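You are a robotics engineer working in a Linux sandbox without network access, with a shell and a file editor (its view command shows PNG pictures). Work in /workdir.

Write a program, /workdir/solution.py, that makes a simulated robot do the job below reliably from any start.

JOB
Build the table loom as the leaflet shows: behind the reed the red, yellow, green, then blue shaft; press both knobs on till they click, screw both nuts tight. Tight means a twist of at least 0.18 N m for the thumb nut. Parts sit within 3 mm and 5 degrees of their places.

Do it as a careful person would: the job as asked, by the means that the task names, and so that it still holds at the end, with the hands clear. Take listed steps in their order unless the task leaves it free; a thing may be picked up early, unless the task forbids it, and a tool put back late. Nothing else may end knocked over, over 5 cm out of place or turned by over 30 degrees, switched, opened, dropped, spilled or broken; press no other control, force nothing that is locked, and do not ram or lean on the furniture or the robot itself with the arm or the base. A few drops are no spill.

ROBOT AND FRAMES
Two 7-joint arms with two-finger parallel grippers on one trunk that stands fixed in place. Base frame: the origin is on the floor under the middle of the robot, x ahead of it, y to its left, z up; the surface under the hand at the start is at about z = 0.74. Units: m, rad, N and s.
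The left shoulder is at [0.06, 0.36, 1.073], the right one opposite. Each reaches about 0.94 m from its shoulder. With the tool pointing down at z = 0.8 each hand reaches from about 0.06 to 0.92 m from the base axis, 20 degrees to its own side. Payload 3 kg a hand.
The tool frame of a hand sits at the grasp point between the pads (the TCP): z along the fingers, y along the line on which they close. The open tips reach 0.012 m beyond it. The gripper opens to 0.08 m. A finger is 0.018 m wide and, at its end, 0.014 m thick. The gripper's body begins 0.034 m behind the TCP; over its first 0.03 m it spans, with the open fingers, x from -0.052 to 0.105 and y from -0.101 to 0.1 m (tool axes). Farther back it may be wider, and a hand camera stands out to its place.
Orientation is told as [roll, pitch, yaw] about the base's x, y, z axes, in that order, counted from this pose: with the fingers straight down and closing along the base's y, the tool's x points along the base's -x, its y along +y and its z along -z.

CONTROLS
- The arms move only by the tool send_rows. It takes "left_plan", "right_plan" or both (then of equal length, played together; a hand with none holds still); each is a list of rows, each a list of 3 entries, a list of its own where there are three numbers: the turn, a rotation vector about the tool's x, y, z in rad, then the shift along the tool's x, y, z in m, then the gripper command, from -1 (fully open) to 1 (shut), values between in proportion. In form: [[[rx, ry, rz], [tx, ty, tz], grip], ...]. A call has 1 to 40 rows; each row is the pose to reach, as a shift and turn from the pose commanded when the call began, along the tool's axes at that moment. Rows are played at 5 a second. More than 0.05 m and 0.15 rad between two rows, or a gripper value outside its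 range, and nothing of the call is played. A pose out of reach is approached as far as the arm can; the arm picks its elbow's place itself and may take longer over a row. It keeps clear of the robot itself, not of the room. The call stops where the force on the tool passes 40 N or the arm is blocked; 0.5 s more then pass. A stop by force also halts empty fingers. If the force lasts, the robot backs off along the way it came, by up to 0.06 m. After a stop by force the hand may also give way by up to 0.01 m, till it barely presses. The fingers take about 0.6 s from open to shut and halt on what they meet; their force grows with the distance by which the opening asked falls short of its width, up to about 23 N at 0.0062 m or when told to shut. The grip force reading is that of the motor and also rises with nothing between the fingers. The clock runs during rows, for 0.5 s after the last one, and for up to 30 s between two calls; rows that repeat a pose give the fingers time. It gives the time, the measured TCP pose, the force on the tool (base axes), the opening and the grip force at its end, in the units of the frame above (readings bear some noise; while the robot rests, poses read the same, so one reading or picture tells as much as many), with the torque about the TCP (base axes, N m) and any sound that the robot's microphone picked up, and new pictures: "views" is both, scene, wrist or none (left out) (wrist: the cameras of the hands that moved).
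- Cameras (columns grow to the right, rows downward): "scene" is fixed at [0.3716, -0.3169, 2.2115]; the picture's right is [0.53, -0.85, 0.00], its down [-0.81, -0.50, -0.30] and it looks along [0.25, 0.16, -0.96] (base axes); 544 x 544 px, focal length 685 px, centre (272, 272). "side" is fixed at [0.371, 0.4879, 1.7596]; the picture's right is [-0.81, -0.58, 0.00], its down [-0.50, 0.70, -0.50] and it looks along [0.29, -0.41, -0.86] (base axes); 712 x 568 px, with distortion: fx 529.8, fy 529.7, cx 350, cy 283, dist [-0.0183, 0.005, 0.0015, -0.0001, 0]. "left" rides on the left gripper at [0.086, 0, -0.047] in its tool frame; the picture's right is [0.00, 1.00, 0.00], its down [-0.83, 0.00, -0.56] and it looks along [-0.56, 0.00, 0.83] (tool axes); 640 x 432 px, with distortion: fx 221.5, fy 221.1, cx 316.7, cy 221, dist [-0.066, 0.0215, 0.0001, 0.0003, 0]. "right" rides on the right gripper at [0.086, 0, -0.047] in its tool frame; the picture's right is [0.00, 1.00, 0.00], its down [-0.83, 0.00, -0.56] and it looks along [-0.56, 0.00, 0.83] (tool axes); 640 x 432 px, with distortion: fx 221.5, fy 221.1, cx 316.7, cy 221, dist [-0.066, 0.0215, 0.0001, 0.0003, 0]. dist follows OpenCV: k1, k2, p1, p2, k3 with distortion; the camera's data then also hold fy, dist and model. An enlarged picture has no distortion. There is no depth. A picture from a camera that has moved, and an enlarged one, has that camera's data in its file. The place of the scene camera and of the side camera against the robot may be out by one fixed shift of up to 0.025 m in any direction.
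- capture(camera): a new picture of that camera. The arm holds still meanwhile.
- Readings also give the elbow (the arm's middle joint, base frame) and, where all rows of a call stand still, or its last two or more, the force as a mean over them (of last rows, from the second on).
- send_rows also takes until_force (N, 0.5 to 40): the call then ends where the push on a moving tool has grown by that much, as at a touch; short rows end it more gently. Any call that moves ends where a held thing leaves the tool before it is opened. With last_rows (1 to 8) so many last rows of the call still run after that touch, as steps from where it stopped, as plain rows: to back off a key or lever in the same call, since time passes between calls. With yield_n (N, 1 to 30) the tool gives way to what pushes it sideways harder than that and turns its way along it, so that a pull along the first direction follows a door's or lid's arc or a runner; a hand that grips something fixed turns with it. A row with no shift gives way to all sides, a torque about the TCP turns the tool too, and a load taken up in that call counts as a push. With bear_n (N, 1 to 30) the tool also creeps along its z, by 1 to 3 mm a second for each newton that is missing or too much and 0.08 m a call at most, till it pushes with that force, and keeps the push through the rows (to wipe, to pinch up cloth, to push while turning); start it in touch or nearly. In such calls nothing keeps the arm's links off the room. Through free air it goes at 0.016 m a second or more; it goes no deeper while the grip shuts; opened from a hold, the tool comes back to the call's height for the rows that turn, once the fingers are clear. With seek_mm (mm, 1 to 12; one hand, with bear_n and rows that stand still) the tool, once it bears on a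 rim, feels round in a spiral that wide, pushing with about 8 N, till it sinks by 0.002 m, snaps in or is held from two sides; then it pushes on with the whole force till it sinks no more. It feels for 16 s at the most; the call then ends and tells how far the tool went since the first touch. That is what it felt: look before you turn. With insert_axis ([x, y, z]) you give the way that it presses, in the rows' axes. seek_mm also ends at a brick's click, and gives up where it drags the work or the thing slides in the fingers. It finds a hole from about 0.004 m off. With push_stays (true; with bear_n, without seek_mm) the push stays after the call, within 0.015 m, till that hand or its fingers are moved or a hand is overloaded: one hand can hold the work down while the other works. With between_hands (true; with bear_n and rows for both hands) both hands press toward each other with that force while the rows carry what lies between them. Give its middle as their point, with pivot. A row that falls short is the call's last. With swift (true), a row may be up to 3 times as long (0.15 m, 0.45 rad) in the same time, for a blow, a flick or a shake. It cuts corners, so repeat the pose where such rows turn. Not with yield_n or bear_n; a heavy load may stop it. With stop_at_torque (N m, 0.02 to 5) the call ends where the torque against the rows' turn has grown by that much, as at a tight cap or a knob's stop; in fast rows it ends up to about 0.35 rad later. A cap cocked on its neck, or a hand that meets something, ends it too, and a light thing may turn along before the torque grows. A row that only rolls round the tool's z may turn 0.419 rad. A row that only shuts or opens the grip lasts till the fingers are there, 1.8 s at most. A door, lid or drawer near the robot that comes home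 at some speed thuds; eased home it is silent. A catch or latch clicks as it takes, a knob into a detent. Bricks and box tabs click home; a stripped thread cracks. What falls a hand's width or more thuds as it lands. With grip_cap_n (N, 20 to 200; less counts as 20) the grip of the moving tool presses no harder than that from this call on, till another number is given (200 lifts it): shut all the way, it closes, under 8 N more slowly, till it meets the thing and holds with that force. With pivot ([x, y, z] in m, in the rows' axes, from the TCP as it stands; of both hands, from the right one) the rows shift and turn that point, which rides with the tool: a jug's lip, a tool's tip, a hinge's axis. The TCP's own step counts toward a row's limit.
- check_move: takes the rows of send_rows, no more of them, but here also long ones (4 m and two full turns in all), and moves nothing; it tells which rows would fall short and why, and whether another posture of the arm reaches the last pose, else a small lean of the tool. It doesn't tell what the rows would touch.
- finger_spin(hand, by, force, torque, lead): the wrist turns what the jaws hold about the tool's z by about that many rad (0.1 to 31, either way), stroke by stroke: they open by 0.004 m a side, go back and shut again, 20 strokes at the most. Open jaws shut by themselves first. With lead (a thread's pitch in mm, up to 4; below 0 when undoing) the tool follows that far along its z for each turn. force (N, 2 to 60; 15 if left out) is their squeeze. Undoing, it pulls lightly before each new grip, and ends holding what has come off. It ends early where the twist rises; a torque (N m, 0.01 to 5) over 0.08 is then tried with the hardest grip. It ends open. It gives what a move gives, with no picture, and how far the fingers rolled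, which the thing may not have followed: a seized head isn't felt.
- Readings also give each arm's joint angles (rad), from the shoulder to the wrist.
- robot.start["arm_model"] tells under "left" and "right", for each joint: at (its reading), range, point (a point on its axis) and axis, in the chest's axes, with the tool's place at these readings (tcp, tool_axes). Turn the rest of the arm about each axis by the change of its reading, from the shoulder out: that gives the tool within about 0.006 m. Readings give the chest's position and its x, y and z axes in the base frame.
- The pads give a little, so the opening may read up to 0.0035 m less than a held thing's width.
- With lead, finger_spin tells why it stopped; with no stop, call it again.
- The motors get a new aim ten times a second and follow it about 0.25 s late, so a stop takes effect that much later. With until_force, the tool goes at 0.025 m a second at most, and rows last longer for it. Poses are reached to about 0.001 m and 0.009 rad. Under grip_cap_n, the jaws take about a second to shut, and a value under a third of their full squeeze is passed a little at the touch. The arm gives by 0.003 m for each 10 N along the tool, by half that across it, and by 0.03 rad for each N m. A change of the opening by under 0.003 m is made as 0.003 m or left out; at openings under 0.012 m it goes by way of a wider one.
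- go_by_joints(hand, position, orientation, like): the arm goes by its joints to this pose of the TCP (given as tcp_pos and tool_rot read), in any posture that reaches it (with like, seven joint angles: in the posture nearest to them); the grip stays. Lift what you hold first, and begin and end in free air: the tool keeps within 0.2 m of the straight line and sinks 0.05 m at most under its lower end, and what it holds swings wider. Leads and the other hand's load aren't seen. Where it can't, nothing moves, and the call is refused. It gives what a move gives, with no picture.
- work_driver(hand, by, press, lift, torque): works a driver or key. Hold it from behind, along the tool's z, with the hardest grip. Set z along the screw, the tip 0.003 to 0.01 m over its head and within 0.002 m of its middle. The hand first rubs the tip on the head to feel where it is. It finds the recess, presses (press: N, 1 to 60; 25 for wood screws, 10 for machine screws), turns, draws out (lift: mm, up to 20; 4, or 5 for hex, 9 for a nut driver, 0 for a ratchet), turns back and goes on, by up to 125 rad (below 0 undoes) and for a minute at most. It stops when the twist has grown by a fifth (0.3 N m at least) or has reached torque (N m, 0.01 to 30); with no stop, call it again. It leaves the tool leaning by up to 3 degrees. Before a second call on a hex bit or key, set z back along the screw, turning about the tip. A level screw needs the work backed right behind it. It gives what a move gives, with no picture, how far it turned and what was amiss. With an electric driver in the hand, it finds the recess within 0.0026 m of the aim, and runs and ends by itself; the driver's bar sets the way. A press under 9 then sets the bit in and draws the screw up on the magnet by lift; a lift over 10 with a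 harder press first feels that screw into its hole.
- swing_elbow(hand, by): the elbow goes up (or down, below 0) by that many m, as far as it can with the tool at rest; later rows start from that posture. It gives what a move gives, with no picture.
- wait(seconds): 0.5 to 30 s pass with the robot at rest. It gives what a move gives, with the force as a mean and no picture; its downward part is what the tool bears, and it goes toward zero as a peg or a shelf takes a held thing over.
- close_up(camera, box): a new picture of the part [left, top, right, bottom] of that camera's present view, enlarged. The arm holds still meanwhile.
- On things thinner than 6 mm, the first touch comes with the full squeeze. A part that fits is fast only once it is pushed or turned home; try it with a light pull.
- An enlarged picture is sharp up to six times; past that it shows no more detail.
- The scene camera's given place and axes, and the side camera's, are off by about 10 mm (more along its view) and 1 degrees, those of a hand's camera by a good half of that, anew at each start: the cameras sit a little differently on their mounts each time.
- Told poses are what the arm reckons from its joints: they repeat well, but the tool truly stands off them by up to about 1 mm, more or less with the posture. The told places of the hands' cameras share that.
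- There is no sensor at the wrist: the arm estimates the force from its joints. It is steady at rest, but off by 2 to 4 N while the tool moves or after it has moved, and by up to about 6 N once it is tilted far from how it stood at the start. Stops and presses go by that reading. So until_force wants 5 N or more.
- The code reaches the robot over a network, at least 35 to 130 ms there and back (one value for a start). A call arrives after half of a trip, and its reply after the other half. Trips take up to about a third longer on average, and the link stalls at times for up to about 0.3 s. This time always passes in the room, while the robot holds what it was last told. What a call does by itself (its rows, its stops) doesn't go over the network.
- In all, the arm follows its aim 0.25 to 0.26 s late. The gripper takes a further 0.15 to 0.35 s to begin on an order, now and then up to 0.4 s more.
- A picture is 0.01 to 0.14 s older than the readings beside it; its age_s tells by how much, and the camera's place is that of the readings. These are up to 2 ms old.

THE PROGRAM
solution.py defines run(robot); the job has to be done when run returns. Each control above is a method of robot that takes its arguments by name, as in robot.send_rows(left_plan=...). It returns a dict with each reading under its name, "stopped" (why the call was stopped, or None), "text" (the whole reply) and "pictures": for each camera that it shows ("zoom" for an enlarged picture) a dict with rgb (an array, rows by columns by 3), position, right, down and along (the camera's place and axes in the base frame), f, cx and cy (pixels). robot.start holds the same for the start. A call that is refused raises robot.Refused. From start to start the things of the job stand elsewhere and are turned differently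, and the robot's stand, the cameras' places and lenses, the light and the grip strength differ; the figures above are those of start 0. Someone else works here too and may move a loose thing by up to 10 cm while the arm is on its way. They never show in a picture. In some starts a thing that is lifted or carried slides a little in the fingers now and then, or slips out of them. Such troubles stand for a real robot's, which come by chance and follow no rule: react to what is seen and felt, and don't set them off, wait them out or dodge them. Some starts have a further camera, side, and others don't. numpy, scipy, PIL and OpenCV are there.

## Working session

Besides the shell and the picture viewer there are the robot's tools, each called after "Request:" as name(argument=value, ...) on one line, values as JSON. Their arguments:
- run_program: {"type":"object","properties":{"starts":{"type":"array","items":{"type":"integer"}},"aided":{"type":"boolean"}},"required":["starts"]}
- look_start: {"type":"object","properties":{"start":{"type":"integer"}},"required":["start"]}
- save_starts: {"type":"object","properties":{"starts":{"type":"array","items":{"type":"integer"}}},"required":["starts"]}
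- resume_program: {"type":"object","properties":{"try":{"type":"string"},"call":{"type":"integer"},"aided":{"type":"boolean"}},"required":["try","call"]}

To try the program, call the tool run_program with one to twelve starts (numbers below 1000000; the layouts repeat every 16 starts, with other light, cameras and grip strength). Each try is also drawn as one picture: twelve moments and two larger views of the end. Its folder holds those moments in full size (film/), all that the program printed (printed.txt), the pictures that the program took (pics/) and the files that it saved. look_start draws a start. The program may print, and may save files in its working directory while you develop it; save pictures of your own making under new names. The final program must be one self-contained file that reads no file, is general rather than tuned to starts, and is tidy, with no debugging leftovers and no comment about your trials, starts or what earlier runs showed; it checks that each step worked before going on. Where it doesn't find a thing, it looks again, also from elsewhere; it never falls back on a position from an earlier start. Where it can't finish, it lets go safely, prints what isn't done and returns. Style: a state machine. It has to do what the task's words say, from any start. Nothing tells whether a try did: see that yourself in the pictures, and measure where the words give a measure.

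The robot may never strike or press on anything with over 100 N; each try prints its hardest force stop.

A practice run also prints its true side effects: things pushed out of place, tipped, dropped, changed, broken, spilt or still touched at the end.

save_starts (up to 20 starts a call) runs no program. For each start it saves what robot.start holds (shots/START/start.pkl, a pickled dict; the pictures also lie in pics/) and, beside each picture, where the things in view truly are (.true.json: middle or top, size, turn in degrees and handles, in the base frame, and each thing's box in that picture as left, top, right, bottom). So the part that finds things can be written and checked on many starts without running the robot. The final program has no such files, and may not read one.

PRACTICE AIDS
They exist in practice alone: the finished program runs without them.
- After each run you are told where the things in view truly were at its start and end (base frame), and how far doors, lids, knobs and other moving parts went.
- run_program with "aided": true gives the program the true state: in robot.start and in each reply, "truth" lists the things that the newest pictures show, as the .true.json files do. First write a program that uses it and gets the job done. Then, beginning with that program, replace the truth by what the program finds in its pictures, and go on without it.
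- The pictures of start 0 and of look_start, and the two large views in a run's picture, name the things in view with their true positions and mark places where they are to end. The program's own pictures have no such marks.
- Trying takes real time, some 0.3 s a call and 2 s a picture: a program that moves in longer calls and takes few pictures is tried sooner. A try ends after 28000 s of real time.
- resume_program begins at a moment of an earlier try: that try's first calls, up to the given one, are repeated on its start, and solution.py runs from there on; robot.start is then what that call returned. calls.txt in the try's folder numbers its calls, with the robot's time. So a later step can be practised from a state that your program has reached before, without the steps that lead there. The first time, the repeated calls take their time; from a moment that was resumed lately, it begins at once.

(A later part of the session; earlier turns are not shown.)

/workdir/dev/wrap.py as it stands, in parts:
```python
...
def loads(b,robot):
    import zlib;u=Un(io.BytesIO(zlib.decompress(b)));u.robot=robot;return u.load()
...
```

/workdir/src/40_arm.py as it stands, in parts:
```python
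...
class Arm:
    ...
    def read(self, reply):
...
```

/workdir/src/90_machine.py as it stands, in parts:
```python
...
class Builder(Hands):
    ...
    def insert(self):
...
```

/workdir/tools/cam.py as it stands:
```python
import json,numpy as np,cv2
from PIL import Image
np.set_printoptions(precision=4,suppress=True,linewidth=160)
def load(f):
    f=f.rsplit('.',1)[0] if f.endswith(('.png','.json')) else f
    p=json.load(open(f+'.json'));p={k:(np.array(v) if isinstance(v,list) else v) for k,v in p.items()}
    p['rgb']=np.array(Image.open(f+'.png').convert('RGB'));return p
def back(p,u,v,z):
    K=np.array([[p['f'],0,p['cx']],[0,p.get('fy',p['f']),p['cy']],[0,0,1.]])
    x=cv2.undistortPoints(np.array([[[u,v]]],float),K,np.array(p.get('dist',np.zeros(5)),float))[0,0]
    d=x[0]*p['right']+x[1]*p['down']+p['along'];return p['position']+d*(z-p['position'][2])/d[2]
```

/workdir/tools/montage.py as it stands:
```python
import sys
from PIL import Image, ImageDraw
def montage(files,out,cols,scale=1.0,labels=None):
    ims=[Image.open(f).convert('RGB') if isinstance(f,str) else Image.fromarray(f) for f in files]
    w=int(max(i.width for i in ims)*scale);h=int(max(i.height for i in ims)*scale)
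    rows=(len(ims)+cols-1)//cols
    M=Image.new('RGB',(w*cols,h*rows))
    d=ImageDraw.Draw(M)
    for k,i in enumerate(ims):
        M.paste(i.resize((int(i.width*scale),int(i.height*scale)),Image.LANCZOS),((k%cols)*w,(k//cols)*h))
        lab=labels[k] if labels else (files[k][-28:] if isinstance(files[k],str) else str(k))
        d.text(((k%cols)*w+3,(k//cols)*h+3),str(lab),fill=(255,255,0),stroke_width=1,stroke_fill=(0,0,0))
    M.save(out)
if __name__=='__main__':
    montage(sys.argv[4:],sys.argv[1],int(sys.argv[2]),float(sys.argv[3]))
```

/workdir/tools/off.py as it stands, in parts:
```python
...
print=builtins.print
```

```bash
cd /workdir; cat tools/build.py dev/wrap.py dev/x_slip.py dev/x_drop.py dev/l1.py tools/off.py tools/ed.py; ls dev tools
```

```text
"""build.py [final] | [dev] [resume=RUNDIR:N] [stop=STATE[:count]] [x=dev/file.py] [state=NAME] [pics]"""
import sys,glob,base64,pickle,os
os.chdir('/workdir')
src=''.join(open(f).read() for f in sorted(glob.glob('src/*.py')))
args=dict((a.split('=',1)+[''])[:2] for a in sys.argv[1:])
if 'final' in args:
    import re;src=re.sub(r'(?m)^ *note\(.*\n','',src)
    open('solution.py','w').write(src.rstrip()+'\n');sys.exit()
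conf=dict(stop=args.get('stop'),state=args.get('state'),quiet='loud' not in args,blob=None)
if 'resume' in args:
    d,n=args['resume'].split(':');d=glob.glob(f'runs/{d}*')[0]
    f=glob.glob(f'{d}/ck_{int(n):03d}_*.pkl')[0];conf['blob']=base64.b64encode(open(f,'rb').read()).decode()
    print('resume',os.path.basename(d),os.path.basename(f))
src+='\n\nCONF=%r\n'%conf+open('dev/wrap.py').read()
if 'x' in args: src+='\n'+open(args['x']).read()
open('solution.py','w').write(src)
import pickle,base64,io,sys,time,traceback,types
from PIL import Image
np.set_printoptions(precision=1,suppress=True,linewidth=200)
class Proxy:
    def __init__(s,robot): s.r=robot;s.calls=0;s.start=robot.start;s.Refused=robot.Refused;s.t=0;s.last=None
    def __getattr__(s,n):
        f=getattr(s.r,n)
        def g(**k):
            s.calls+=1;r=f(**k);s.t=r.get('t',s.t);s.last=r
            if n!='check_move':
                odd=[l for l in r['text'].split(chr(10)) if l and not l.startswith(('t:','left','right','chest','zoom','stopped'))]
                odd=[l for l in odd if not l.startswith(('fingers rolled','strokes','stops so far'))]
                if r.get('stopped') and 'as much as was asked' not in r['stopped']: odd.append(r['stopped'])
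                if odd and n!='close_up': print('   TEXT',n,odd)
            return r
        return g
class Pk(pickle.Pickler):
    def persistent_id(s,o):
        if isinstance(o,Proxy): return 'robot'
        if isinstance(o,type) and o.__name__ in globals() and globals()[o.__name__] is o and o.__module__==Builder.__module__: return 'c:'+o.__name__
        if isinstance(o,Grasp): return 's:GRASPS:'+[n for n in GRASPS if GRASPS[n] is o][0]
        if isinstance(o,Kind): return 'k:'+[n for n in KINDS if KINDS[n] is o][0]
        if isinstance(o,Shape):
            for d in ('SHAPES','STANDS'):
                for n,v in globals()[d].items():
                    if v is o: return 's:%s:%s'%(d,n)
class Un(pickle.Unpickler):
    def persistent_load(s,p):
        if p=='robot': return s.robot
        p=p.split(':')
        return globals()[p[1]] if p[0]=='c' else KINDS[p[1]] if p[0]=='k' else globals()[p[1]][p[2]]
def dumps(o):
    import zlib;b=io.BytesIO();Pk(b).dump(o);return zlib.compress(b.getvalue())
def loads(b,robot):
    import zlib;u=Un(io.BytesIO(zlib.decompress(b)));u.robot=robot;return u.load()
def six(p): return untwist(p)*1e3
def overlay(views,solids,name):
    tiles=[]
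    for v in views:
        img=np.ascontiguousarray(v.rgb.astype(np.uint8))
        for k,(shape,pose) in enumerate(solids):
            if v.load and v.load[0][0] is shape and apart(v.load[0][1],pose)[0]<.005: v=copy.copy(v);v.load=[]
            S=Sight(v,shape,pose,0.002,solids[:k]+solids[k+1:]);L=inverse(v.pose)@pose
            if not S.count: continue
            S.choose(L,0.0003)
            for p,o in zip(v.pixel(apply(L,S.points)),S.agreement(L)): cv2.circle(img,tuple(int(round(a*16)) for a in p),10,(0,255,0) if o else (255,0,0),-1,shift=4)
        tiles.append(cv2.resize(img,(640,432)) if img.shape[:2]!=(432,640) else img)
    while len(tiles)>3 and len(tiles)%3: tiles.append(tiles[0]*0)
    Image.fromarray(np.vstack([np.hstack(tiles[k:k+3]) for k in range(0,len(tiles),3)])).save('ov_%s.jpg'%name,quality=90)
def note(tag,*a):
    a=list(a);out=[]
    if len(a)>=2 and isinstance(a[-2],list) and a[-2] and isinstance(a[-2][0],View):
        overlay(a[-2],a[-1],'%03d_%s'%(P.calls,tag));a=a[:-2]
    for x in a:
        if isinstance(x,np.ndarray) and x.shape==(4,4): x=six(x)
        out.append('%.2f'%x if isinstance(x,float) else str(x))
    print('  ',tag,*out)
class Stop(BaseException): pass
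_print=print
def print(*a,**k):
    with open('log.txt','a') as f: _print(*a,file=f)
    if not CONF.get('quiet') or not str(a[0]).startswith(('  ','[')): _print(*a)
def run(robot):
    global P
    P=Proxy(robot);T0=time.time();n=0;state='survey'
    if CONF['blob']:
        b,state,n,P.calls=loads(base64.b64decode(CONF['blob']),P);state=CONF['state'] or state
        fresh={s.name:s for step in leaflet() for s in step}
        for step in b.steps:
            for s in step:
                for k,v in fresh[s.name].__dict__.items():
                    if k!='part' and (k in('pose','depth','drop') or not hasattr(s,k)): setattr(s,k,v)
    else: b=Builder(P)
    seen={};count=[n];stop=(CONF['stop'] or '').split(':')
    def hook(name):
        f=getattr(Builder,name)
        def g(self):
            seen[name]=seen.get(name,0)+1;count[0]+=1
            open('ck_%03d_%s_call%d.pkl'%(count[0],name,P.calls),'wb').write(dumps((self,name,count[0]-1,P.calls)))
            if name==stop[0] and seen[name]>=int((stop+['1'])[1]): print('STOP at',count[0],name,'call',P.calls);raise Stop
            m=self.move
            print('[%d] %s c%d t%.0f'%(count[0],name,P.calls,P.t),(m.seat.name if m.seat else 'park '+m.part.name)+' '+m.arm.name[0] if m and name=='sight' else '')
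            return f(self)
        setattr(Builder,name,g)
    for name in 'survey search choose sight take draw carry park aim insert screw tighten brace align press release check recheck inspect recover give_up'.split():
        if not hasattr(Builder,name): setattr(Builder,name,lambda s:'done')
        hook(name)
    try: b.run(state)
    except Stop: pass
    open('log_end.txt','w').write('real %.0f cpu %.0f'%(time.time()-T0,time.process_time()))
_search=Builder.search
def _s(self):
    part=self.lost
    if sum('is in sight' in s for s in self.setbacks)>=1: raise Stop
    if part and part is not self.bench.base and self.setbacks:
        views=self.look_around(part.pose[:3,3])
        open('drop_%03d.pkl'%P.calls,'wb').write(dumps((part.name,self.bench.parts.index(part),part.pose,views,self.bench,P.last.get('truth'))))
        note('around',views,[(part.shape,part.pose)])
    return _search(self)
Builder.search=_s
_choose=Builder.choose
def _c(self):
    if P.calls>1900: raise Stop
    return _choose(self)
Builder.choose=_c
def _choose(self):
    bench=self.bench;rng=np.random.default_rng(int(bench.base.pose[0,3]*1e5))
    def truth_of(name):
        t=P.last.get('truth') or []
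        return [(x['name'],x['centre'],x['yaw'],x['tilt']) for x in (t['things'] if isinstance(t,dict) else t) if name.split()[-1] in x['name']]
    # heddle test on the front shaft
    arm=self.arms[1]
    front=min((p for p in bench.parts if p.kind.form=='shaft'),key=lambda p:p.pose[0,3])
    best=None
    for sx in (-1,1):
        for yaw in (90,-90):
            for tilt in (45,):
                tool=front.pose@tool_at((sx*.07675,0,.078),yaw*DEG,tilt*DEG)
                if tool[0,2]>0.3:
                    c=strain(arm,bench.room(),[tool,backed(tool,.03)],.0125+.008);print('stile',sx,yaw,c)
                    if not best or c<best[0]: best=c,tool
    tool=best[1]
    try:
        arm.opening=.0205
        self.travel(arm,backed(tool,.05));arm.go(backed(tool,.025),step=.01)
        st=arm.close_in(tool,6);print('heddle',st,six(inverse(tool)@arm.pose),arm.force)
        v=[arm.look(apply(front.pose,front.shape.corners))]
        if not st:
            arm.jaws(SHUT);print('width',arm.width*1e3);v.append(arm.look(apply(front.pose,front.shape.corners)));arm.jaws(.0205)
        note('heddle',v,[(front.shape,front.pose)])
        arm.go(backed(tool,.05),step=.01)
    except Setback as e: print('heddle',e)
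    order=[p for p in bench.parts if p is not bench.base]
    rank=dict(knob=0,nut=0,roller=1,shaft=2,reed=3,post=4,side=5,top=6,cap=7,beam=8)
    order.sort(key=lambda p:(rank[p.kind.form],p.pose[0,3] if p.kind.form in('shaft','roller','post') else -p.pose[1,3]))
    for k,part in enumerate(order):
        try:
            tk=worked_out(holds(self.arms,part),taker(bench,part,part.pose))
            if not tk: print('no grip',part.name);continue
            c,arm,grip,taking=tk[0]
            move=self.move=Move(c,arm,part,grip,taking,part.pose)
            Builder.__dict__['sight'](self);Builder.__dict__['take'](self)
            arm.go(raised(arm.pose,.025),step=.008)
            goal=arm.drawn_in(shift(.61-arm.point[0],bench.base.pose[1,3]-arm.point[1],0.1 if part.kind.form not in('shaft','reed') else .16)@arm.pose)
            way=arm.through(arm.pose,self.route(arm,goal),step=.035)
            n=int(rng.integers(1,4));arm.aim=arm.pose
            plan=arm.plan(way[:n+2]);rows=plan[arm.name+'_plan']
            for r in rows[n-1:]: r[2]=1-2*(part.grasp.width+.005)/.08
            p0=arm.point.copy()
            arm.read(P.send_rows(**plan));arm.aim=arm.pose;arm.load=None;arm.opening=arm.width
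            lastpose=arm.pose@arm.held
            print('DROP',k,part.name,'row',n,'moved',(arm.point-p0)*1e3)
            arm.go(arm.drawn_in(backed(arm.pose,.04)),step=.02)
            views=self.look_around(lastpose[:3,3])
            print('  truth',truth_of(part.name),'was',np.round(part.pose[:3,3],3).tolist())
            T=P.last.get('truth')
            open('drop_%02d.pkl'%k,'wb').write(dumps((part.name,bench.parts.index(part),lastpose,views,bench,T)))
            note('drop%d'%k,views,[(part.shape,part.pose)])
            if part.kind.form in('shaft','reed','post','side'): part.pose=shift(5,0,0)@part.pose
        except Setback as e:
            print('setback',part.name,e);self.lost=None
            try: self.clear_hands()
            except Setback as e: print(e)
    raise Stop
Builder.choose=_choose
"""compact story of runs: l1.py runs..."""
import sys,re,glob
for run in sys.argv[1:]:
  for d in sorted(glob.glob('/workdir/runs/'+run+'*')):
    print('==',d[-13:]);line='';st=''
    for l in open(d+'/log.txt'):
        m=re.match(r'\[(\d+)\] (\w+) c(\d+) t(\d+) ?(.*)',l)
        if m:
            st=m[2]
            if st=='sight': print(line[:420]);line='[%s c%s] %s:'%(m[1],m[3],m[5])
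            elif st in('insert','press'): line+=' '+st[0].upper()
            elif st in('aim','align','recheck','search','recover'): line+=' '+st[:3]
        elif l.startswith('   held'):
            w=l.replace('[',' ').replace(']',' ').split()
            if len(w)>=8:
                v=list(map(float,w[1:8]))
                if abs(v[1])>1.2 or abs(v[3])>1.5 or abs(v[4])>12 or abs(v[5])>20 or v[0]<.6: line+=' (%.2f x%.1f z%.1f r%.0f p%.0f)'%(v[0],v[1],v[3],v[4],v[5])
        elif l.startswith('Setback'): line+=' !'+l[9:].strip()
    print(line[:420])
"""from off import *: the program's names plus wrap helpers, offline"""
import sys;sys.path.insert(0,'/workdir/tools')
from dv import source,montage,survey,truth,SETS
CONF=dict(blob=None,stop=None,state=None)
exec(source()+open('/workdir/dev/wrap.py').read())
import glob
def ck(run,n): return loads(open(glob.glob(f'/workdir/runs/{run}*/ck_{n:03d}_*')[0],'rb').read(),None)[0]
import builtins
print=builtins.print
def sub(path, old, new, count=1):
    path='/workdir/src/'+path if '/' not in path else path
    s=open(path).read()
    assert s.count(old)>=1, (path, old)
    open(path,'w').write(s.replace(old,new,count))
def cut(path, a, b, new):
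    """replace from marker a up to (not including) marker b"""
    path='/workdir/src/'+path if '/' not in path else path
    s=open(path).read()
    i=s.index(a); j=s.index(b,i+1) if b else len(s)
    open(path,'w').write(s[:i]+new+s[j:])
dev:
c1.py
c2.py
c3.py
c4.py
c5.py
c6.py
c7.py
c8.py
e1.py
e2.py
e3.py
e4.py
f1.py
f2.py
f3.py
f4.py
j1.py
l1.py
lib0.py
m1.py
m2.py
m3.py
m4.py
p1.py
p2.py
r1.py
s1.py
t.py
w1.py
w2.py
w3.py
wrap.py
x1.py
x2.py
x3.py
x4.py
x5.py
x_drop.py
x_heddle.py
x_slip.py
x_w.py

tools:
build.py
cam.py
dv.py
ed.py
lint.py
montage.py
off.py
rect.py
```

```bash
cd /workdir; ls runs/046_start1012 | head -100; ls runs/046_start1012/pics | wc -l; du -sh runs; df -h . | tail -1; cat runs/046_start1012/printed.txt | tail -60
```

```text
calls.txt
ck_001_survey_call0.pkl
ck_002_choose_call49.pkl
ck_003_sight_call49.pkl
ck_004_take_call51.pkl
ck_005_carry_call54.pkl
ck_006_park_call56.pkl
ck_007_choose_call61.pkl
ck_008_sight_call61.pkl
ck_009_take_call65.pkl
ck_010_draw_call68.pkl
ck_011_search_call71.pkl
ck_012_choose_call77.pkl
ck_013_sight_call77.pkl
ck_014_take_call81.pkl
ck_015_draw_call84.pkl
ck_016_search_call88.pkl
ck_017_choose_call95.pkl
ck_018_sight_call95.pkl
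ck_019_take_call101.pkl
ck_020_carry_call104.pkl
ck_021_aim_call106.pkl
ck_022_insert_call121.pkl
ck_023_aim_call131.pkl
ck_024_insert_call145.pkl
ck_025_insert_call154.pkl
ck_026_insert_call160.pkl
ck_027_release_call171.pkl
ck_028_check_call173.pkl
ck_029_choose_call177.pkl
ck_030_sight_call177.pkl
ck_031_take_call185.pkl
ck_032_carry_call188.pkl
ck_033_aim_call190.pkl
ck_034_insert_call206.pkl
ck_035_aim_call213.pkl
ck_036_insert_call227.pkl
ck_037_release_call235.pkl
ck_038_check_call237.pkl
ck_039_choose_call241.pkl
ck_040_sight_call241.pkl
ck_041_take_call247.pkl
ck_042_carry_call250.pkl
ck_043_aim_call252.pkl
ck_044_insert_call268.pkl
ck_045_release_call278.pkl
ck_046_check_call280.pkl
ck_047_choose_call284.pkl
ck_048_sight_call284.pkl
ck_049_take_call290.pkl
ck_050_carry_call293.pkl
ck_051_aim_call295.pkl
ck_052_insert_call311.pkl
ck_053_release_call319.pkl
ck_054_check_call321.pkl
ck_055_choose_call325.pkl
ck_056_sight_call325.pkl
ck_057_take_call329.pkl
ck_058_carry_call332.pkl
ck_059_brace_call335.pkl
ck_060_align_call340.pkl
ck_061_press_call343.pkl
ck_062_release_call357.pkl
ck_063_choose_call359.pkl
ck_064_sight_call359.pkl
ck_065_recover_call361.pkl
ck_066_choose_call364.pkl
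ck_067_search_call364.pkl
ck_068_choose_call377.pkl
ck_069_sight_call377.pkl
ck_070_take_call382.pkl
ck_071_carry_call385.pkl
ck_072_brace_call387.pkl
ck_073_align_call392.pkl
ck_074_press_call395.pkl
ck_075_release_call407.pkl
ck_076_choose_call409.pkl
ck_077_sight_call409.pkl
ck_078_take_call413.pkl
ck_079_carry_call416.pkl
ck_080_aim_call418.pkl
ck_081_insert_call433.pkl
ck_082_aim_call442.pkl
ck_083_insert_call456.pkl
ck_084_release_call463.pkl
ck_085_check_call465.pkl
ck_086_choose_call469.pkl
ck_087_sight_call469.pkl
ck_088_take_call474.pkl
ck_089_carry_call477.pkl
ck_090_aim_call479.pkl
ck_091_recover_call483.pkl
ck_092_carry_call483.pkl
ck_093_aim_call487.pkl
ck_094_insert_call502.pkl
ck_095_release_call513.pkl
ck_096_check_call515.pkl
ck_097_choose_call519.pkl
ck_098_sight_call519.pkl
ck_099_take_call527.pkl
1100
5.5G	runs
/dev/vda        252G  7.2G   75G   9% /
Setback: the knob is not where it was
Setback: the right hand did not get to its place: out of reach
Setback: the reed does not go in
Setback: the reed is not where it was
Setback: the reed is not where it was
Setback: no reed is in sight
```

```bash
cd /workdir; for d in runs/03[4-9]* runs/04*; do n=$(grep -c "slipped out" $d/log.txt 2>/dev/null); m=$(grep -c "left the tool" $d/log.txt 2>/dev/null); last=$(grep '^\[' $d/log.txt 2>/dev/null| tail -1); echo "$d slips=$n left=$m last=$last"; grep -B6 "slipped out" $d/log.txt 2>/dev/null | cut -c1-200; done
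```

```text
runs/034_start1 slips= left= last=
runs/035_start1000 slips=2 left=0 last=[218] give_up c1297 t1696 
   TEXT send_rows ['stops so far: 1, the hardest at 41 N']
   TEXT send_rows ['stops so far: 1, the hardest at 41 N']
   take 30.10 [ 0.2  0.6 -0.7 -0.3 -2.6  1. ]
[183] carry c1028 t1106 
   TEXT send_rows ['stops so far: 1, the hardest at 41 N']
   TEXT send_rows ['stops so far: 1, the hardest at 41 N']
Setback: the warp roller has slipped out of the fingers
--
   TEXT send_rows ['stops so far: 1, the hardest at 41 N']
   TEXT send_rows ['stops so far: 1, the hardest at 41 N']
   take 30.10 [ 0.  -0.1 -0.4  0.  -4.9  2.3]
[190] carry c1070 t1197 
   TEXT send_rows ['stops so far: 1, the hardest at 41 N']
   TEXT send_rows ['stops so far: 2, the hardest at 41 N', 'stopped in row 14 (right hand): the force on the tool passed its limit at 41 N (the readings are from after the stop); the commanded pose is
Setback: the cloth roller has slipped out of the fingers
runs/035_start1001 slips=1 left=1 last=[92] give_up c569 t1084 
   host 0.90 [ 0.1 -0.5  0.1  0.1  0.2  2.6]
   host 0.89 [ 0.   0.3 -0.2  5.  -1.1 -0.4]
   aim
   goal [ 0.3 -0.   0.  -0.   0.   0.9]
   TEXT send_rows ['stopped in row 5 (right hand): the held thing left the tool; the commanded pose is now the measured one']
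[45] insert c226 t392 
Setback: the warp roller has slipped out of the fingers
runs/035_start1002 slips=2 left=2 last=[235] give_up c977 t1857 
[126] sight c558 t792 yellow shaft r
   sight 0.94 [ 0.9  0.4  0.5  0.  -0.  -3.7]
[127] take c562 t796 
   take 5.70 [-0.2 -0.1 -0.5 -1.5  4.9 -3. ]
[128] carry c565 t802 
   TEXT send_rows ['stopped in row 5 (right hand): the held thing left the tool; the commanded pose is now the measured one']
Setback: the yellow shaft has slipped out of the fingers
--
[157] sight c677 t951 castle top l
   sight 0.97 [ 0.7  0.  -0.6 -0.   0.4 -0.3]
[158] take c683 t965 
   take 43.60 [-0.3  0.5 -0.  -2.1 -0.4 -2.3]
[159] carry c686 t972 
   TEXT send_rows ['stopped in row 4 (left hand): the held thing left the tool; the commanded pose is now the measured one']
Setback: the castle top has slipped out of the fingers
runs/035_start1003 slips=0 left=0 last=[161] give_up c686 t863 
runs/037_start1003 slips=0 left=0 last=[25] aim c259 t427 
runs/038_start1003 slips=0 left=0 last=[25] aim c223 t386 
runs/039_start1002 slips=1 left=1 last=[239] give_up c1067 t1888 
   held 0.91 [-0.1  0.1 -0.2  0.   0.6 -0.4]
   held 0.98 [ 0.1  0.1 -0.   0.  -0.5 -0.6]
   base 0.88 [ 0.1 -0.1  0.6  0.   0.  -0. ]
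   aim
   goal [ 0.  0.  0.  0.  0. -0.]
   TEXT send_rows ['stopped in row 12 (right hand): the held thing left the tool; the commanded pose is now the measured one']
Setback: the reed has slipped out of the fingers
runs/040_start1004 slips=2 left=2 last=[141] give_up c697 t1118 
[55] sight c258 t416 park knob l
   sight 0.89 [-1.   0.6 -0.5 -0.   0.   0. ]
[56] take c261 t430 
   take 32.60 False [ 0.4  0.4 -0.4 -5.  -2.  -0.6] [-1.4  0.3 -0.1]
[57] carry c264 t436 
   TEXT send_rows ['stopped in row 8 (left hand): the held thing left the tool; the commanded pose is now the measured one']
Setback: the knob has slipped out of the fingers
--
[117] sight c517 t751 yellow shaft r
   sight 0.94 [-2.6 -1.   1.1 -0.8 -0.6  0.4]
[118] take c522 t756 
   take 5.80 False [-0.8  0.6 -0.4  2.2 -1.4 -2.2] [ 0.4 -1.1  2.4]
[119] carry c525 t763 
   TEXT send_rows ['stopped in row 3 (right hand): the held thing left the tool; the commanded pose is now the measured one']
Setback: the yellow shaft has slipped out of the fingers
runs/041_start1005 slips=0 left=0 last=[37] take c306 t635 
runs/042_start1005 slips=0 left=0 last=[('red heddle shaft', [0.84, -0.34, 0.797], -90.0, 0), ('yellow heddle shaft', [0.761, -0.34, 0.797], -90.0, 6), ('green heddle shaft', [0.882, -0.34, 0.797], -90.0, 0), ('blue heddle shaft', [0.798, -0.34, 0.797], -90.0, 0)]
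runs/043_start1006 slips=0 left=0 last=[196] search c861 t1752 
runs/043_start1007 slips=0 left=0 last=[201] inspect c886 t1570 
runs/044_start1008 slips=0 left=0 last=[440] give_up c4422 t2998 
runs/044_start1009 slips=1 left=1 last=[339] inspect c2457 t2452 
[28] sight c158 t276 left side l
   sight 0.78 [ 1.  -0.2 -0.  -0.   2.2 -0.1]
[29] take c163 t286 
   take 16.00 False [-0.  -0.4 -0.6 -1.4 -0.8  1.1] [-0.1  0.5  0.5]
[30] carry c166 t293 
   TEXT send_rows ['stopped in row 5 (left hand): the held thing left the tool; the commanded pose is now the measured one']
Setback: the side has slipped out of the fingers
runs/044_start1010 slips=0 left=0 last=[346] inspect c2601 t2770 
runs/044_start1011 slips=0 left=0 last=[18] give_up c242 t498 
runs/045_start1008 slips=0 left=0 last=[181] inspect c927 t1526 
runs/045_start1010 slips=0 left=0 last=[120] give_up c637 t884 
runs/046_start1010 slips=0 left=0 last=[202] inspect c983 t1706 
runs/046_start1011 slips=1 left=1 last=[137] give_up c657 t1166 
[93] sight c479 t756 front beam l
   sight 1.00 [-0.2  1.2 -0.4 -0.   0.  -2.2]
[94] take c484 t766 
   take 16.00 [-0.2  0.2  0.  -2.6 -1.9 -2.8] [-0.3  2.2  1. ]
[95] carry c487 t771 
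   TEXT send_rows ['stopped in row 5 (left hand): the held thing left the tool; the commanded pose is now the measured one']
Setback: the beam has slipped out of the fingers
runs/046_start1012 slips=0 left=0 last=[232] search c1337 t2142 
runs/046_start1013 slips=1 left=1 last=[169] search c817 t1490 
[161] sight c769 t1390 reed r
   sight 0.56 [-2.8 -0.3 -0.1 -0.6  0.3 -3.1]
[162] take c776 t1402 
   take 11.30 [  0.6   1.5  -0.1 -11.2  -1.9   4.2] [-2.5  1.   2. ]
[163] carry c779 t1407 
   TEXT send_rows ['stopped in row 5 (right hand): the held thing left the tool; the commanded pose is now the measured one']
Setback: the reed has slipped out of the fingers
```

```bash
cd /workdir; ls runs/046_start1012/ov_* | tail -70 | tr '\n' ' '; echo; grep -n "reed" runs/046_start1012/log.txt | head; awk '/sight c.* reed r/{f=1} f' runs/046_start1012/log.txt | head -90 | cut -c1-170
```

```text
runs/046_start1012/ov_597_held.jpg runs/046_start1012/ov_605_aim.jpg runs/046_start1012/ov_608_held.jpg runs/046_start1012/ov_616_held.jpg runs/046_start1012/ov_622_held.jpg runs/046_start1012/ov_632_held.jpg runs/046_start1012/ov_639_held.jpg runs/046_start1012/ov_643_held.jpg runs/046_start1012/ov_651_aim.jpg runs/046_start1012/ov_654_held.jpg runs/046_start1012/ov_663_held.jpg runs/046_start1012/ov_666_held.jpg runs/046_start1012/ov_672_examine.jpg runs/046_start1012/ov_677_sight.jpg runs/046_start1012/ov_686_held.jpg runs/046_start1012/ov_694_aim.jpg runs/046_start1012/ov_697_held.jpg runs/046_start1012/ov_702_held.jpg runs/046_start1012/ov_705_held.jpg runs/046_start1012/ov_711_examine.jpg runs/046_start1012/ov_717_sight.jpg runs/046_start1012/ov_726_held.jpg runs/046_start1012/ov_734_aim.jpg runs/046_start1012/ov_737_held.jpg runs/046_start1012/ov_741_held.jpg runs/046_start1012/ov_744_held.jpg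 runs/046_start1012/ov_750_examine.jpg runs/046_start1012/ov_755_sight.jpg runs/046_start1012/ov_764_held.jpg runs/046_start1012/ov_772_aim.jpg runs/046_start1012/ov_775_held.jpg runs/046_start1012/ov_779_held.jpg runs/046_start1012/ov_782_held.jpg runs/046_start1012/ov_788_examine.jpg runs/046_start1012/ov_794_sight.jpg runs/046_start1012/ov_803_held.jpg runs/046_start1012/ov_811_aim.jpg runs/046_start1012/ov_814_held.jpg runs/046_start1012/ov_819_held.jpg runs/046_start1012/ov_822_held.jpg runs/046_start1012/ov_828_examine.jpg runs/046_start1012/ov_833_sight.jpg runs/046_start1012/ov_842_held.jpg runs/046_start1012/ov_850_aim.jpg runs/046_start1012/ov_853_held.jpg runs/046_start1012/ov_858_held.jpg runs/046_start1012/ov_861_held.jpg runs/046_start1012/ov_867_examine.jpg runs/046_start1012/ov_871_sight.jpg runs/046_start1012/ov_878_held.jpg runs/046_start1012/ov_881_aim.jpg runs/046_start1012/ov_883_held.jpg runs/046_start1012/ov_887_held.jpg runs/046_start1012/ov_904_sight.jpg runs/046_start1012/ov_911_held.jpg runs/046_start1012/ov_914_aim.jpg runs/046_start1012/ov_916_held.jpg runs/046_start1012/ov_921_held.jpg runs/046_start1012/ov_924_held.jpg runs/046_start1012/ov_927_aim.jpg runs/046_start1012/ov_929_held.jpg runs/046_start1012/ov_936_held.jpg runs/046_start1012/ov_940_held.jpg runs/046_start1012/ov_948_held.jpg runs/046_start1012/ov_968_sight.jpg runs/046_start1012/ov_978_held.jpg runs/046_start1012/ov_986_aim.jpg runs/046_start1012/ov_989_held.jpg runs/046_start1012/ov_994_held.jpg runs/046_start1012/ov_998_held.jpg 
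655:[189] sight c962 t1626 reed r
811:Setback: the reed does not go in
830:[221] sight c1250 t1960 reed r
832:Setback: the reed is not where it was
837:   search ['reed']
840:[226] sight c1293 t2043 reed r
842:Setback: the reed is not where it was
847:   search ['reed']
848:   stock ['reed']
849:Setback: no reed is in sight
[189] sight c962 t1626 reed r
   sight 0.78 [-1.2 -1.4 -1.6 -1.  -0.2 -1.9]
[190] take c968 t1637 
   take 11.30 [  0.    1.8  -1.5 -12.3   1.    2.4] [-1.2  0.8  0.5]
[191] carry c971 t1642 
   carry 7.40
[192] aim c973 t1650 
   lookout 0.28 (-20, [0.29, -0.06, 0.96])
   watch 0.80 [0.1 0.8 0.2 4.3 0.9 0.7]
   held 0.69 [-0.8  4.2 -0.7 35.   3.6  1.5]
   base 0.85 [-0.6  0.1  0.1  0.6  2.5  4.3]
   aim
   goal [ 0.  0.  0. -0. -0.  0.]
   watch 0.81 [ 0.5  0.3  0.2  1.1 -0.5 -3.4]
   held 0.54 [-0.  -0.   0.1  0.  -0.3  0.6]
[193] insert c989 t1665 
   over [-0.3  0.  18.4 -4.5  4.   1.5]
   watch 0.78 [ 0.5  0.3  0.4  2.  -1.2 -3.4]
   held 0.68 [-0.2  0.1 -0.   0.1 -1.   1.2]
   sink [ 0.  -0.4 16.3 -2.8  1.   2. ] [16.4 16.3] [-0.4  0.6  1. ]
[194] aim c995 t1671 
   watch 0.79 [ 0.5  0.8  0.3  3.5 -0.9 -3.2]
   held 0.79 [ 0.3  2.2 -0.1 16.7 -1.6 -1.3]
   base 0.86 [-0.   0.   0.   0.4 -0.2  0.4]
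   aim
   goal [ 0. -0.  0.  0.  0.  0.]
   watch 0.81 [ 0.5  0.4  0.2  0.8 -0.5 -3.9]
   held 0.51 [-0.   0.   0.2 -0.1  0.8  0.8]
[195] insert c1009 t1681 
   over [ 0.2 -0.1 19.3 -1.6  2.   7.8]
   watch 0.82 [ 0.5  0.3  0.4  1.3 -0.9 -4.1]
   held 0.75 [  1.9   0.1  -0.4   0.1 -18.4   0. ]
   sink [  2.6  -1.4  15.4   1.5 -17.6   7.3] [13.9 16.9] [0.7 0.2 0.9]
[196] insert c1016 t1691 
   over [ 1.3  0.  19.7 -1.4 -4.3 -1. ]
   watch 0.81 [ 0.5  0.3  0.3  1.  -0.6 -3.7]
   held 0.71 [ 0.9 -0.   0.2 -0.  -3.5  1.1]
   sink [ 1.7 -0.1 15.7  3.4 -7.2  0.8] [15.  16.3] [ 1.6  1.3 -1.1]
[197] insert c1024 t1700 
   over [-0.6  0.3 19.1  1.5 -5.8  0.1]
   watch 0.81 [ 0.5  0.2  0.3  0.8 -0.6 -3.8]
   held 0.65 [-0.1 -0.   0.2 -0.  -0.9  0.5]
   sink [ 0.9  0.1 15.7  3.6 -7.7  1.3] [15.  16.3] [ 0.8  0.5 -1. ]
[198] insert c1030 t1705 
   over [-0.   0.5 18.7  1.5 -6.7  0.5]
   watch 0.82 [ 0.4  0.3  0.3  1.1 -0.6 -3.8]
   held 0.76 [  2.1   0.1  -0.5   0.1 -12.8  -0.3]
   sink [  1.2  -0.6  15.    0.1 -14.8   1.8] [13.7 16.2] [-0.8  0.5  0.2]
[199] aim c1037 t1715 
   watch 0.80 [ 0.4  0.7  0.4  3.4 -0.7 -3.4]
   held 0.75 [-1.7  2.4  1.3 19.2 15.8 -1.8]
   base 0.84 [ 0.2 -0.2  0.3 -0.6 -0.2  0.5]
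   aim
   goal [ 0.  0.  0.  0.  0. -0.]
   watch 0.81 [ 0.3  0.5  0.   1.9 -0.6 -4.4]
   held 0.60 [  1.3   0.2  -1.3   0.1 -12.5   0.9]
[200] insert c1051 t1725 
   over [-0.6 -1.1 18.3 -8.6 -0.3 -0.2]
   watch 0.84 [ 0.2  0.6  0.2  3.1 -1.  -4.3]
   held 0.69 [ 0.5 -0.1  3.  -0.1 -0.   1.4]
   sink [ 0.9 -2.4 17.9 -6.  -1.3  0.3] [17.8 18. ] [-1.7 -1.4  8.1]
[201] insert c1062 t1738 
   over [ 0.8  0.7 19.6  0.4  5.6  1. ]
   watch 0.83 [ 0.2  0.6  0.2  3.  -0.9 -4.4]
   held 0.73 [ 0.3 -0.  -1.2 -0.2 -3.   0.5]
   sink [ 1.3 -0.4 16.2  1.5  1.9  1. ] [16.3 16. ] [ 0.3  0.1 -1.2]
[202] insert c1068 t1743 
   over [ 0.5 -1.3 18.9 -0.8  3.7  1.5]
   watch 0.83 [ 0.3  0.6  0.1  2.7 -1.2 -4.7]
   held 0.73 [-0.7  0.1  0.1  0.5  4.1 -0. ]
   sink [ 0.9 -1.7 16.2  6.7 -0.1  0.7] [16.2 16.2] [ 0.1  1.6 -0.3]
[203] insert c1074 t1751 
   over [-0.4  0.8 19.2  5.7  0.7  1.2]
   watch 0.82 [ 0.3  0.5  0.   1.7 -0.9 -4.6]
   held 0.67 [-0.2  0.   0.2 -0.   1.5 -0.1]
   sink [-1.1  0.5 16.3 10.4  1.   1.2] [16.4 16.2] [0.8 0.  1.7]
[204] aim c1083 t1762 
   watch 0.79 [ 0.3  0.9  0.   3.8 -0.4 -4. ]
   held 0.80 [-0.1  1.9 -0.1 14.9  0.5 -1.7]
   base 0.85 [-0.2  0.1 -0.3 -0.1 -0.4 -0.7]
   aim
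   goal [0. 0. 0. 0. 0. 0.]
   watch 0.80 [ 0.4  0.4  0.3  1.4  0.4 -3.8]
   held 0.53 [ 0.   0.   0.  -0.2  0.2  0.7]
[205] insert c1097 t1772 
   over [ 0.1 -1.1 18.6  1.4  3.7  1.4]
   watch 0.83 [ 0.4  0.6  0.5  2.7 -0.5 -3.8]
   held 0.69 [ 0.2  0.1  0.1  0.  -2.2  1.2]
   sink [ 0.2 -1.7 16.3  1.4 -0.9  3.6] [16.3 16.4] [ 0.6 -0.1 -1.3]
[206] insert c1107 t1785 
```

View /workdir/runs/046_start1012/ov_978_held.jpg

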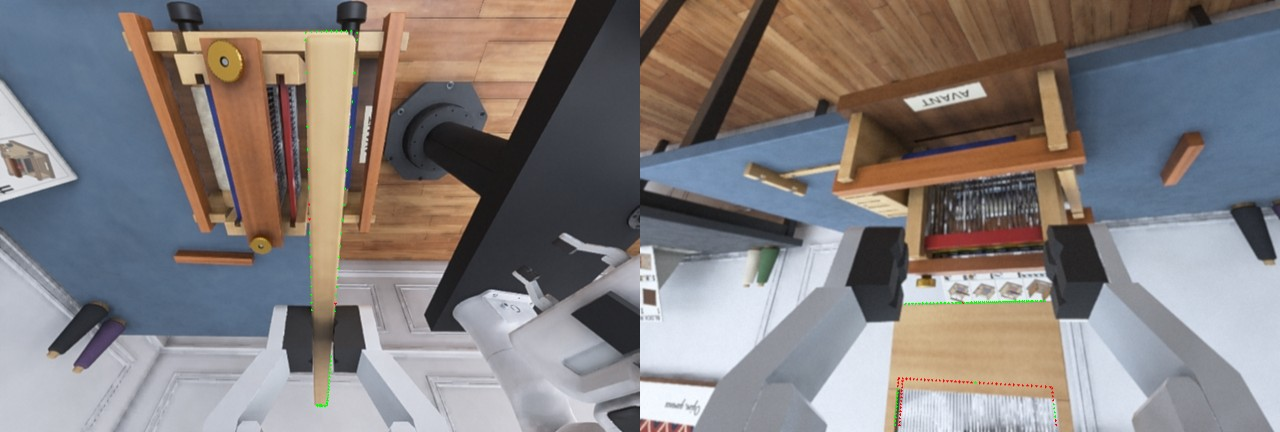

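View /workdir/runs/046_start1012/ov_989_held.jpg

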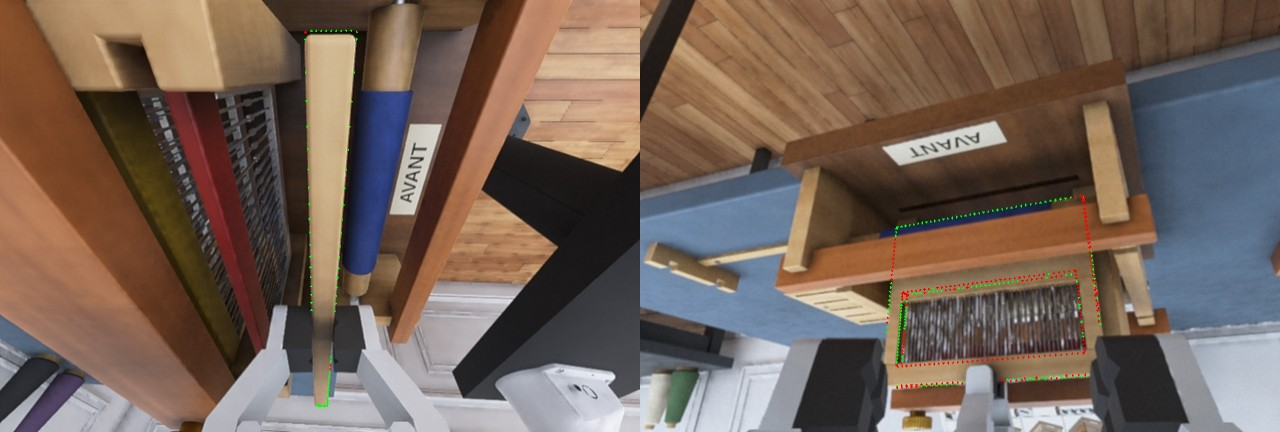

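View /workdir/runs/046_start1012/ov_968_sight.jpg

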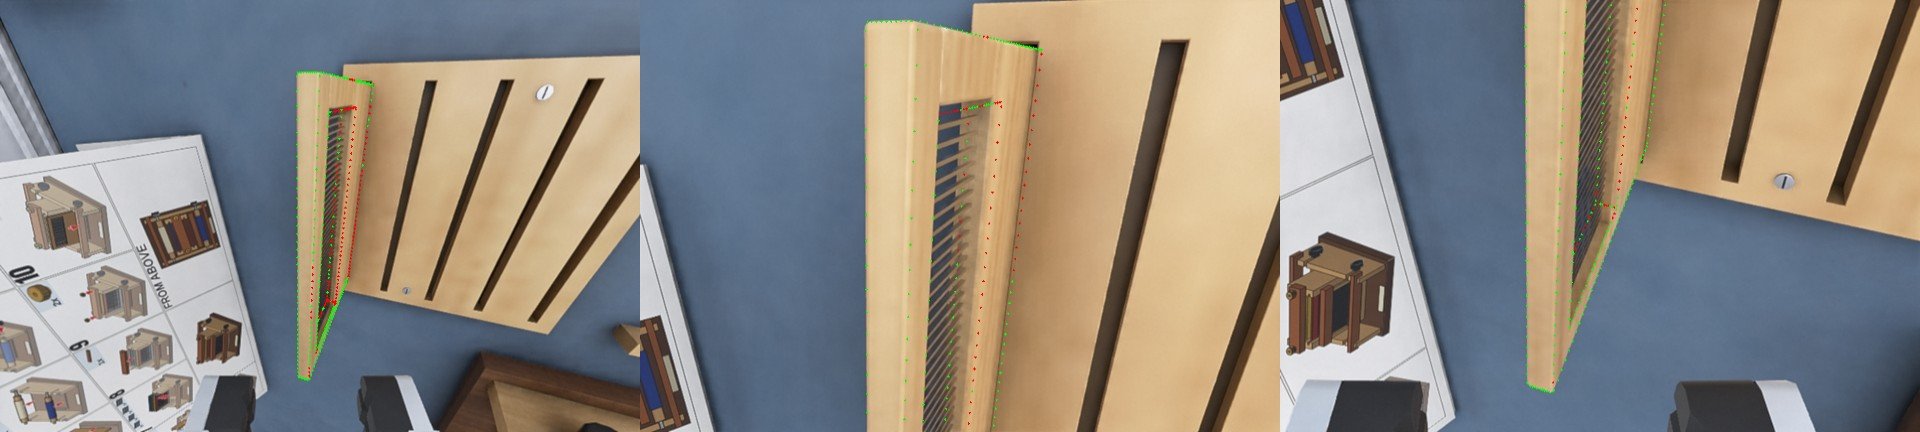

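```bash
cd /workdir; cat tools/dv.py; ls runs/*/drop_*.pkl; cat > dev/d0.py <<'E'
import sys;sys.path.insert(0,'/workdir/tools')
from off import *
for f in sorted(glob.glob('/workdir/runs/*/drop_*.pkl')):
    name,idx,last,views,bench,T=loads(open(f,'rb').read(),None)
    t=T or []
    t=t['things'] if isinstance(t,dict) else t
    print(f[14:],name,np.round(last[:3,3],3).tolist(),[(x['name'],x['centre'],x['yaw'],x['tilt']) for x in t if name.split()[-1] in x['name']])
E
OMP_NUM_THREADS=1 python3 dev/d0.py
```

```text
import sys,glob,pickle,json
sys.path.insert(0,'/workdir/tools')
from cam import load
from montage import montage
from PIL import Image
import numpy as np
np.set_printoptions(precision=4,suppress=True,linewidth=170)
def source(upto=99):
    return ''.join(open(f).read() for f in sorted(glob.glob('/workdir/src/*.py')) if int(f.split('/')[-1][:2])<=upto)
def draw(sight,local,img=None,k=2):
    import cv2
    v=sight.view
    if img is None: img=cv2.resize(v.rgb.astype(np.uint8),None,fx=k,fy=k,interpolation=cv2.INTER_CUBIC)
    if not sight.count: return img
    px=v.pixel(sight.points@local[:3,:3].T+local[:3,3]);ok=sight.agreement(local)
    for p,o in zip(px,ok): cv2.circle(img,tuple(int(round(a*16)) for a in ((p+0.5)*k-0.5)),16,(0,255,0) if o else (255,0,0),-1,shift=4)
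    return img
SETS=[16,33,50,67,84,101,118,135,152,169,186,203,220,237,254,271]
def survey(s): return pickle.load(open(glob.glob(f'/workdir/runs/01[12]_start{s}/survey.pkl')[0],'rb'))
def truth(s):
    """list of (kind, colour, x,y,z,yaw) in my frames"""
    out={}
    for f in glob.glob(f'/workdir/shots/{s}/pics/*.true.json')+glob.glob(f'/workdir/shots/{s%16}/pics/*.true.json'):
        for t in json.load(open(f))['things']: out[(t['name'],round(t['centre'][0],2),round(t['centre'][1],2))]=t
    res=[]
    for t in out.values():
        n=t['name'];x,y,z=t['centre'];a=t['yaw'];z0=0.74
        k={'loom base':'base','loom side':'side','breast beam':'beam','castle post':'post','cloth roller':'cloth','warp roller':'warp','loom reed':'reed','reed cap':'cap','castle top':'top'}.get(n,n.split()[0])
        if k in('side','post'): a+=90
        if k in('cloth','warp'): a=-90;y+=0.0095;z0=0.761
        if k in('red','yellow','green','blue','reed'): z0=0.745
        if not any(r[0]==k and abs(r[1]-x)+abs(r[2]-y)<0.02 for r in res): res.append((k,x,y,z0,np.radians(a)))
    return res
runs/041_start1005/drop_00.pkl
runs/041_start1005/drop_02.pkl
runs/041_start1005/drop_03.pkl
runs/041_start1005/drop_04.pkl
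runs/041_start1005/drop_05.pkl
runs/041_start1005/drop_07.pkl
runs/041_start1005/drop_08.pkl
runs/041_start1005/drop_11.pkl
runs/041_start1005/drop_12.pkl
runs/041_start1005/drop_13.pkl
runs/041_start1005/drop_14.pkl
runs/041_start1005/drop_16.pkl
runs/041_start1005/drop_18.pkl
runs/043_start1006/drop_307.pkl
runs/043_start1006/drop_833.pkl
runs/044_start1009/drop_176.pkl
runs/044_start1009/drop_1855.pkl
runs/044_start1009/drop_2245.pkl
runs/045_start1010/drop_573.pkl
runs/046_start1010/drop_828.pkl
runs/046_start1011/drop_065.pkl
runs/046_start1011/drop_498.pkl
runs/046_start1011/drop_518.pkl
runs/046_start1011/drop_539.pkl
runs/046_start1011/drop_560.pkl
runs/046_start1011/drop_581.pkl
runs/046_start1011/drop_602.pkl
runs/046_start1011/drop_627.pkl
runs/046_start1011/drop_647.pkl
runs/046_start1012/drop_1264.pkl
runs/046_start1012/drop_1306.pkl
runs/046_start1012/drop_371.pkl
runs/046_start1013/drop_789.pkl
041_start1005/drop_00.pkl nut [0.616, 0.213, 0.815] []
041_start1005/drop_02.pkl nut [0.575, 0.027, 0.805] []
041_start1005/drop_03.pkl knob [0.609, -0.045, 0.864] []
041_start1005/drop_04.pkl cloth roller [0.594, -0.271, 0.835] [('cloth roller', [0.589, -0.361, 0.769], 37.0, 94), ('warp roller', [0.662, -0.373, 0.761], -180.0, 90)]
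041_start1005/drop_05.pkl warp roller [0.655, -0.332, 0.849] [('cloth roller', [0.589, -0.361, 0.769], 44.0, 94), ('warp roller', [0.661, -0.374, 0.761], 180.0, 90)]
041_start1005/drop_07.pkl blue shaft [0.797, -0.341, 0.889] [('red heddle shaft', [0.84, -0.34, 0.797], -90.0, 0), ('yellow heddle shaft', [0.761, -0.34, 0.797], -90.0, 6), ('green heddle shaft', [0.882, -0.34, 0.797], -90.0, 0), ('blue heddle shaft', [0.803, -0.341, 0.797], -90.0, 6)]
041_start1005/drop_08.pkl red shaft [0.808, -0.289, 0.87] [('red heddle shaft', [0.837, -0.339, 0.792], -90.0, 52), ('yellow heddle shaft', [0.761, -0.34, 0.797], -90.0, 6), ('green heddle shaft', [0.887, -0.34, 0.797], -90.0, 6), ('blue heddle shaft', [0.793, -0.341, 0.797], -90.0, 6)]
041_start1005/drop_11.pkl post [0.801, -0.573, 0.868] [('castle post', [0.81, -0.484, 0.837], -125.0, 0), ('castle post', [0.718, -0.709, 0.751], 24.0, 90)]
041_start1005/drop_12.pkl post [0.808, -0.483, 0.882] [('castle post', [0.808, -0.48, 0.837], -125.0, 0), ('castle post', [0.718, -0.709, 0.751], 24.0, 90)]
041_start1005/drop_13.pkl side [0.813, 0.499, 0.884] [('loom side', [0.788, 0.407, 0.79], -98.0, 0), ('loom side', [0.829, 0.502, 0.79], -79.0, 0)]
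041_start1005/drop_14.pkl side [0.764, 0.347, 0.804] [('loom side', [0.786, 0.407, 0.79], -97.0, 0), ('loom side', [0.829, 0.502, 0.79], -79.0, 0)]
041_start1005/drop_16.pkl reed cap [0.766, 0.172, 0.813] [('reed cap', [0.788, 0.216, 0.751], -7.0, 90)]
041_start1005/drop_18.pkl beam [0.76, 0.083, 0.817] [('breast beam', [0.792, 0.12, 0.753], -3.0, 0), ('breast beam', [0.787, 0.192, 0.753], -4.0, 0)]
043_start1006/drop_307.pkl knob [0.601, 0.243, 0.74] []
043_start1006/drop_833.pkl reed [0.841, -0.339, 0.745] []
044_start1009/drop_176.pkl side [0.788, 0.371, 0.764] []
044_start1009/drop_1855.pkl beam [0.686, 0.358, 0.74] []
044_start1009/drop_2245.pkl nut [0.544, 0.175, 0.74] []
045_start1010/drop_573.pkl beam [0.795, 0.033, 0.739] []
046_start1010/drop_828.pkl nut [0.601, 0.155, 0.74] []
046_start1011/drop_065.pkl nut [0.554, -0.02, 0.74] []
046_start1011/drop_498.pkl beam [0.752, 0.08, 0.908] []
046_start1011/drop_518.pkl beam [0.751, 0.094, 0.74] []
046_start1011/drop_539.pkl beam [0.744, 0.09, 0.74] []
046_start1011/drop_560.pkl beam [0.751, 0.094, 0.74] []
046_start1011/drop_581.pkl beam [0.751, 0.088, 0.74] []
046_start1011/drop_602.pkl beam [0.757, 0.092, 0.74] []
046_start1011/drop_627.pkl beam [0.75, 0.095, 0.74] []
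046_start1011/drop_647.pkl beam [0.757, 0.097, 0.74] []
046_start1012/drop_1264.pkl reed [0.839, -0.439, 0.745] []
046_start1012/drop_1306.pkl reed [0.589, -0.784, 0.745] []
046_start1012/drop_371.pkl knob [0.668, 0.2, 0.74] []
046_start1013/drop_789.pkl reed [0.971, -0.391, 0.774] []
```

```bash
cd /workdir; cat > dev/d1.py <<'E'
import sys;sys.path.insert(0,'/workdir/tools')
from off import *
rows=[]
for f in sys.argv[2:]:
    name,idx,last,views,bench,T=loads(open(glob.glob('/workdir/runs/'+f.split(':')[0]+'*/drop_%s.pkl'%f.split(':')[1])[0],'rb').read(),None)
    rows.append(np.hstack([cv2.resize(v.rgb.astype(np.uint8),(640,432)) for v in views]))
Image.fromarray(np.vstack(rows)).save(sys.argv[1],quality=88)
E
OMP_NUM_THREADS=1 python3 dev/d1.py tmp/a.jpg 046_start1013:789 046_start1012:1264 046_start1011:498; OMP_NUM_THREADS=1 python3 dev/d1.py tmp/b.jpg 041:04 041:08 041:11 041:16
```

```text
(no output)
```

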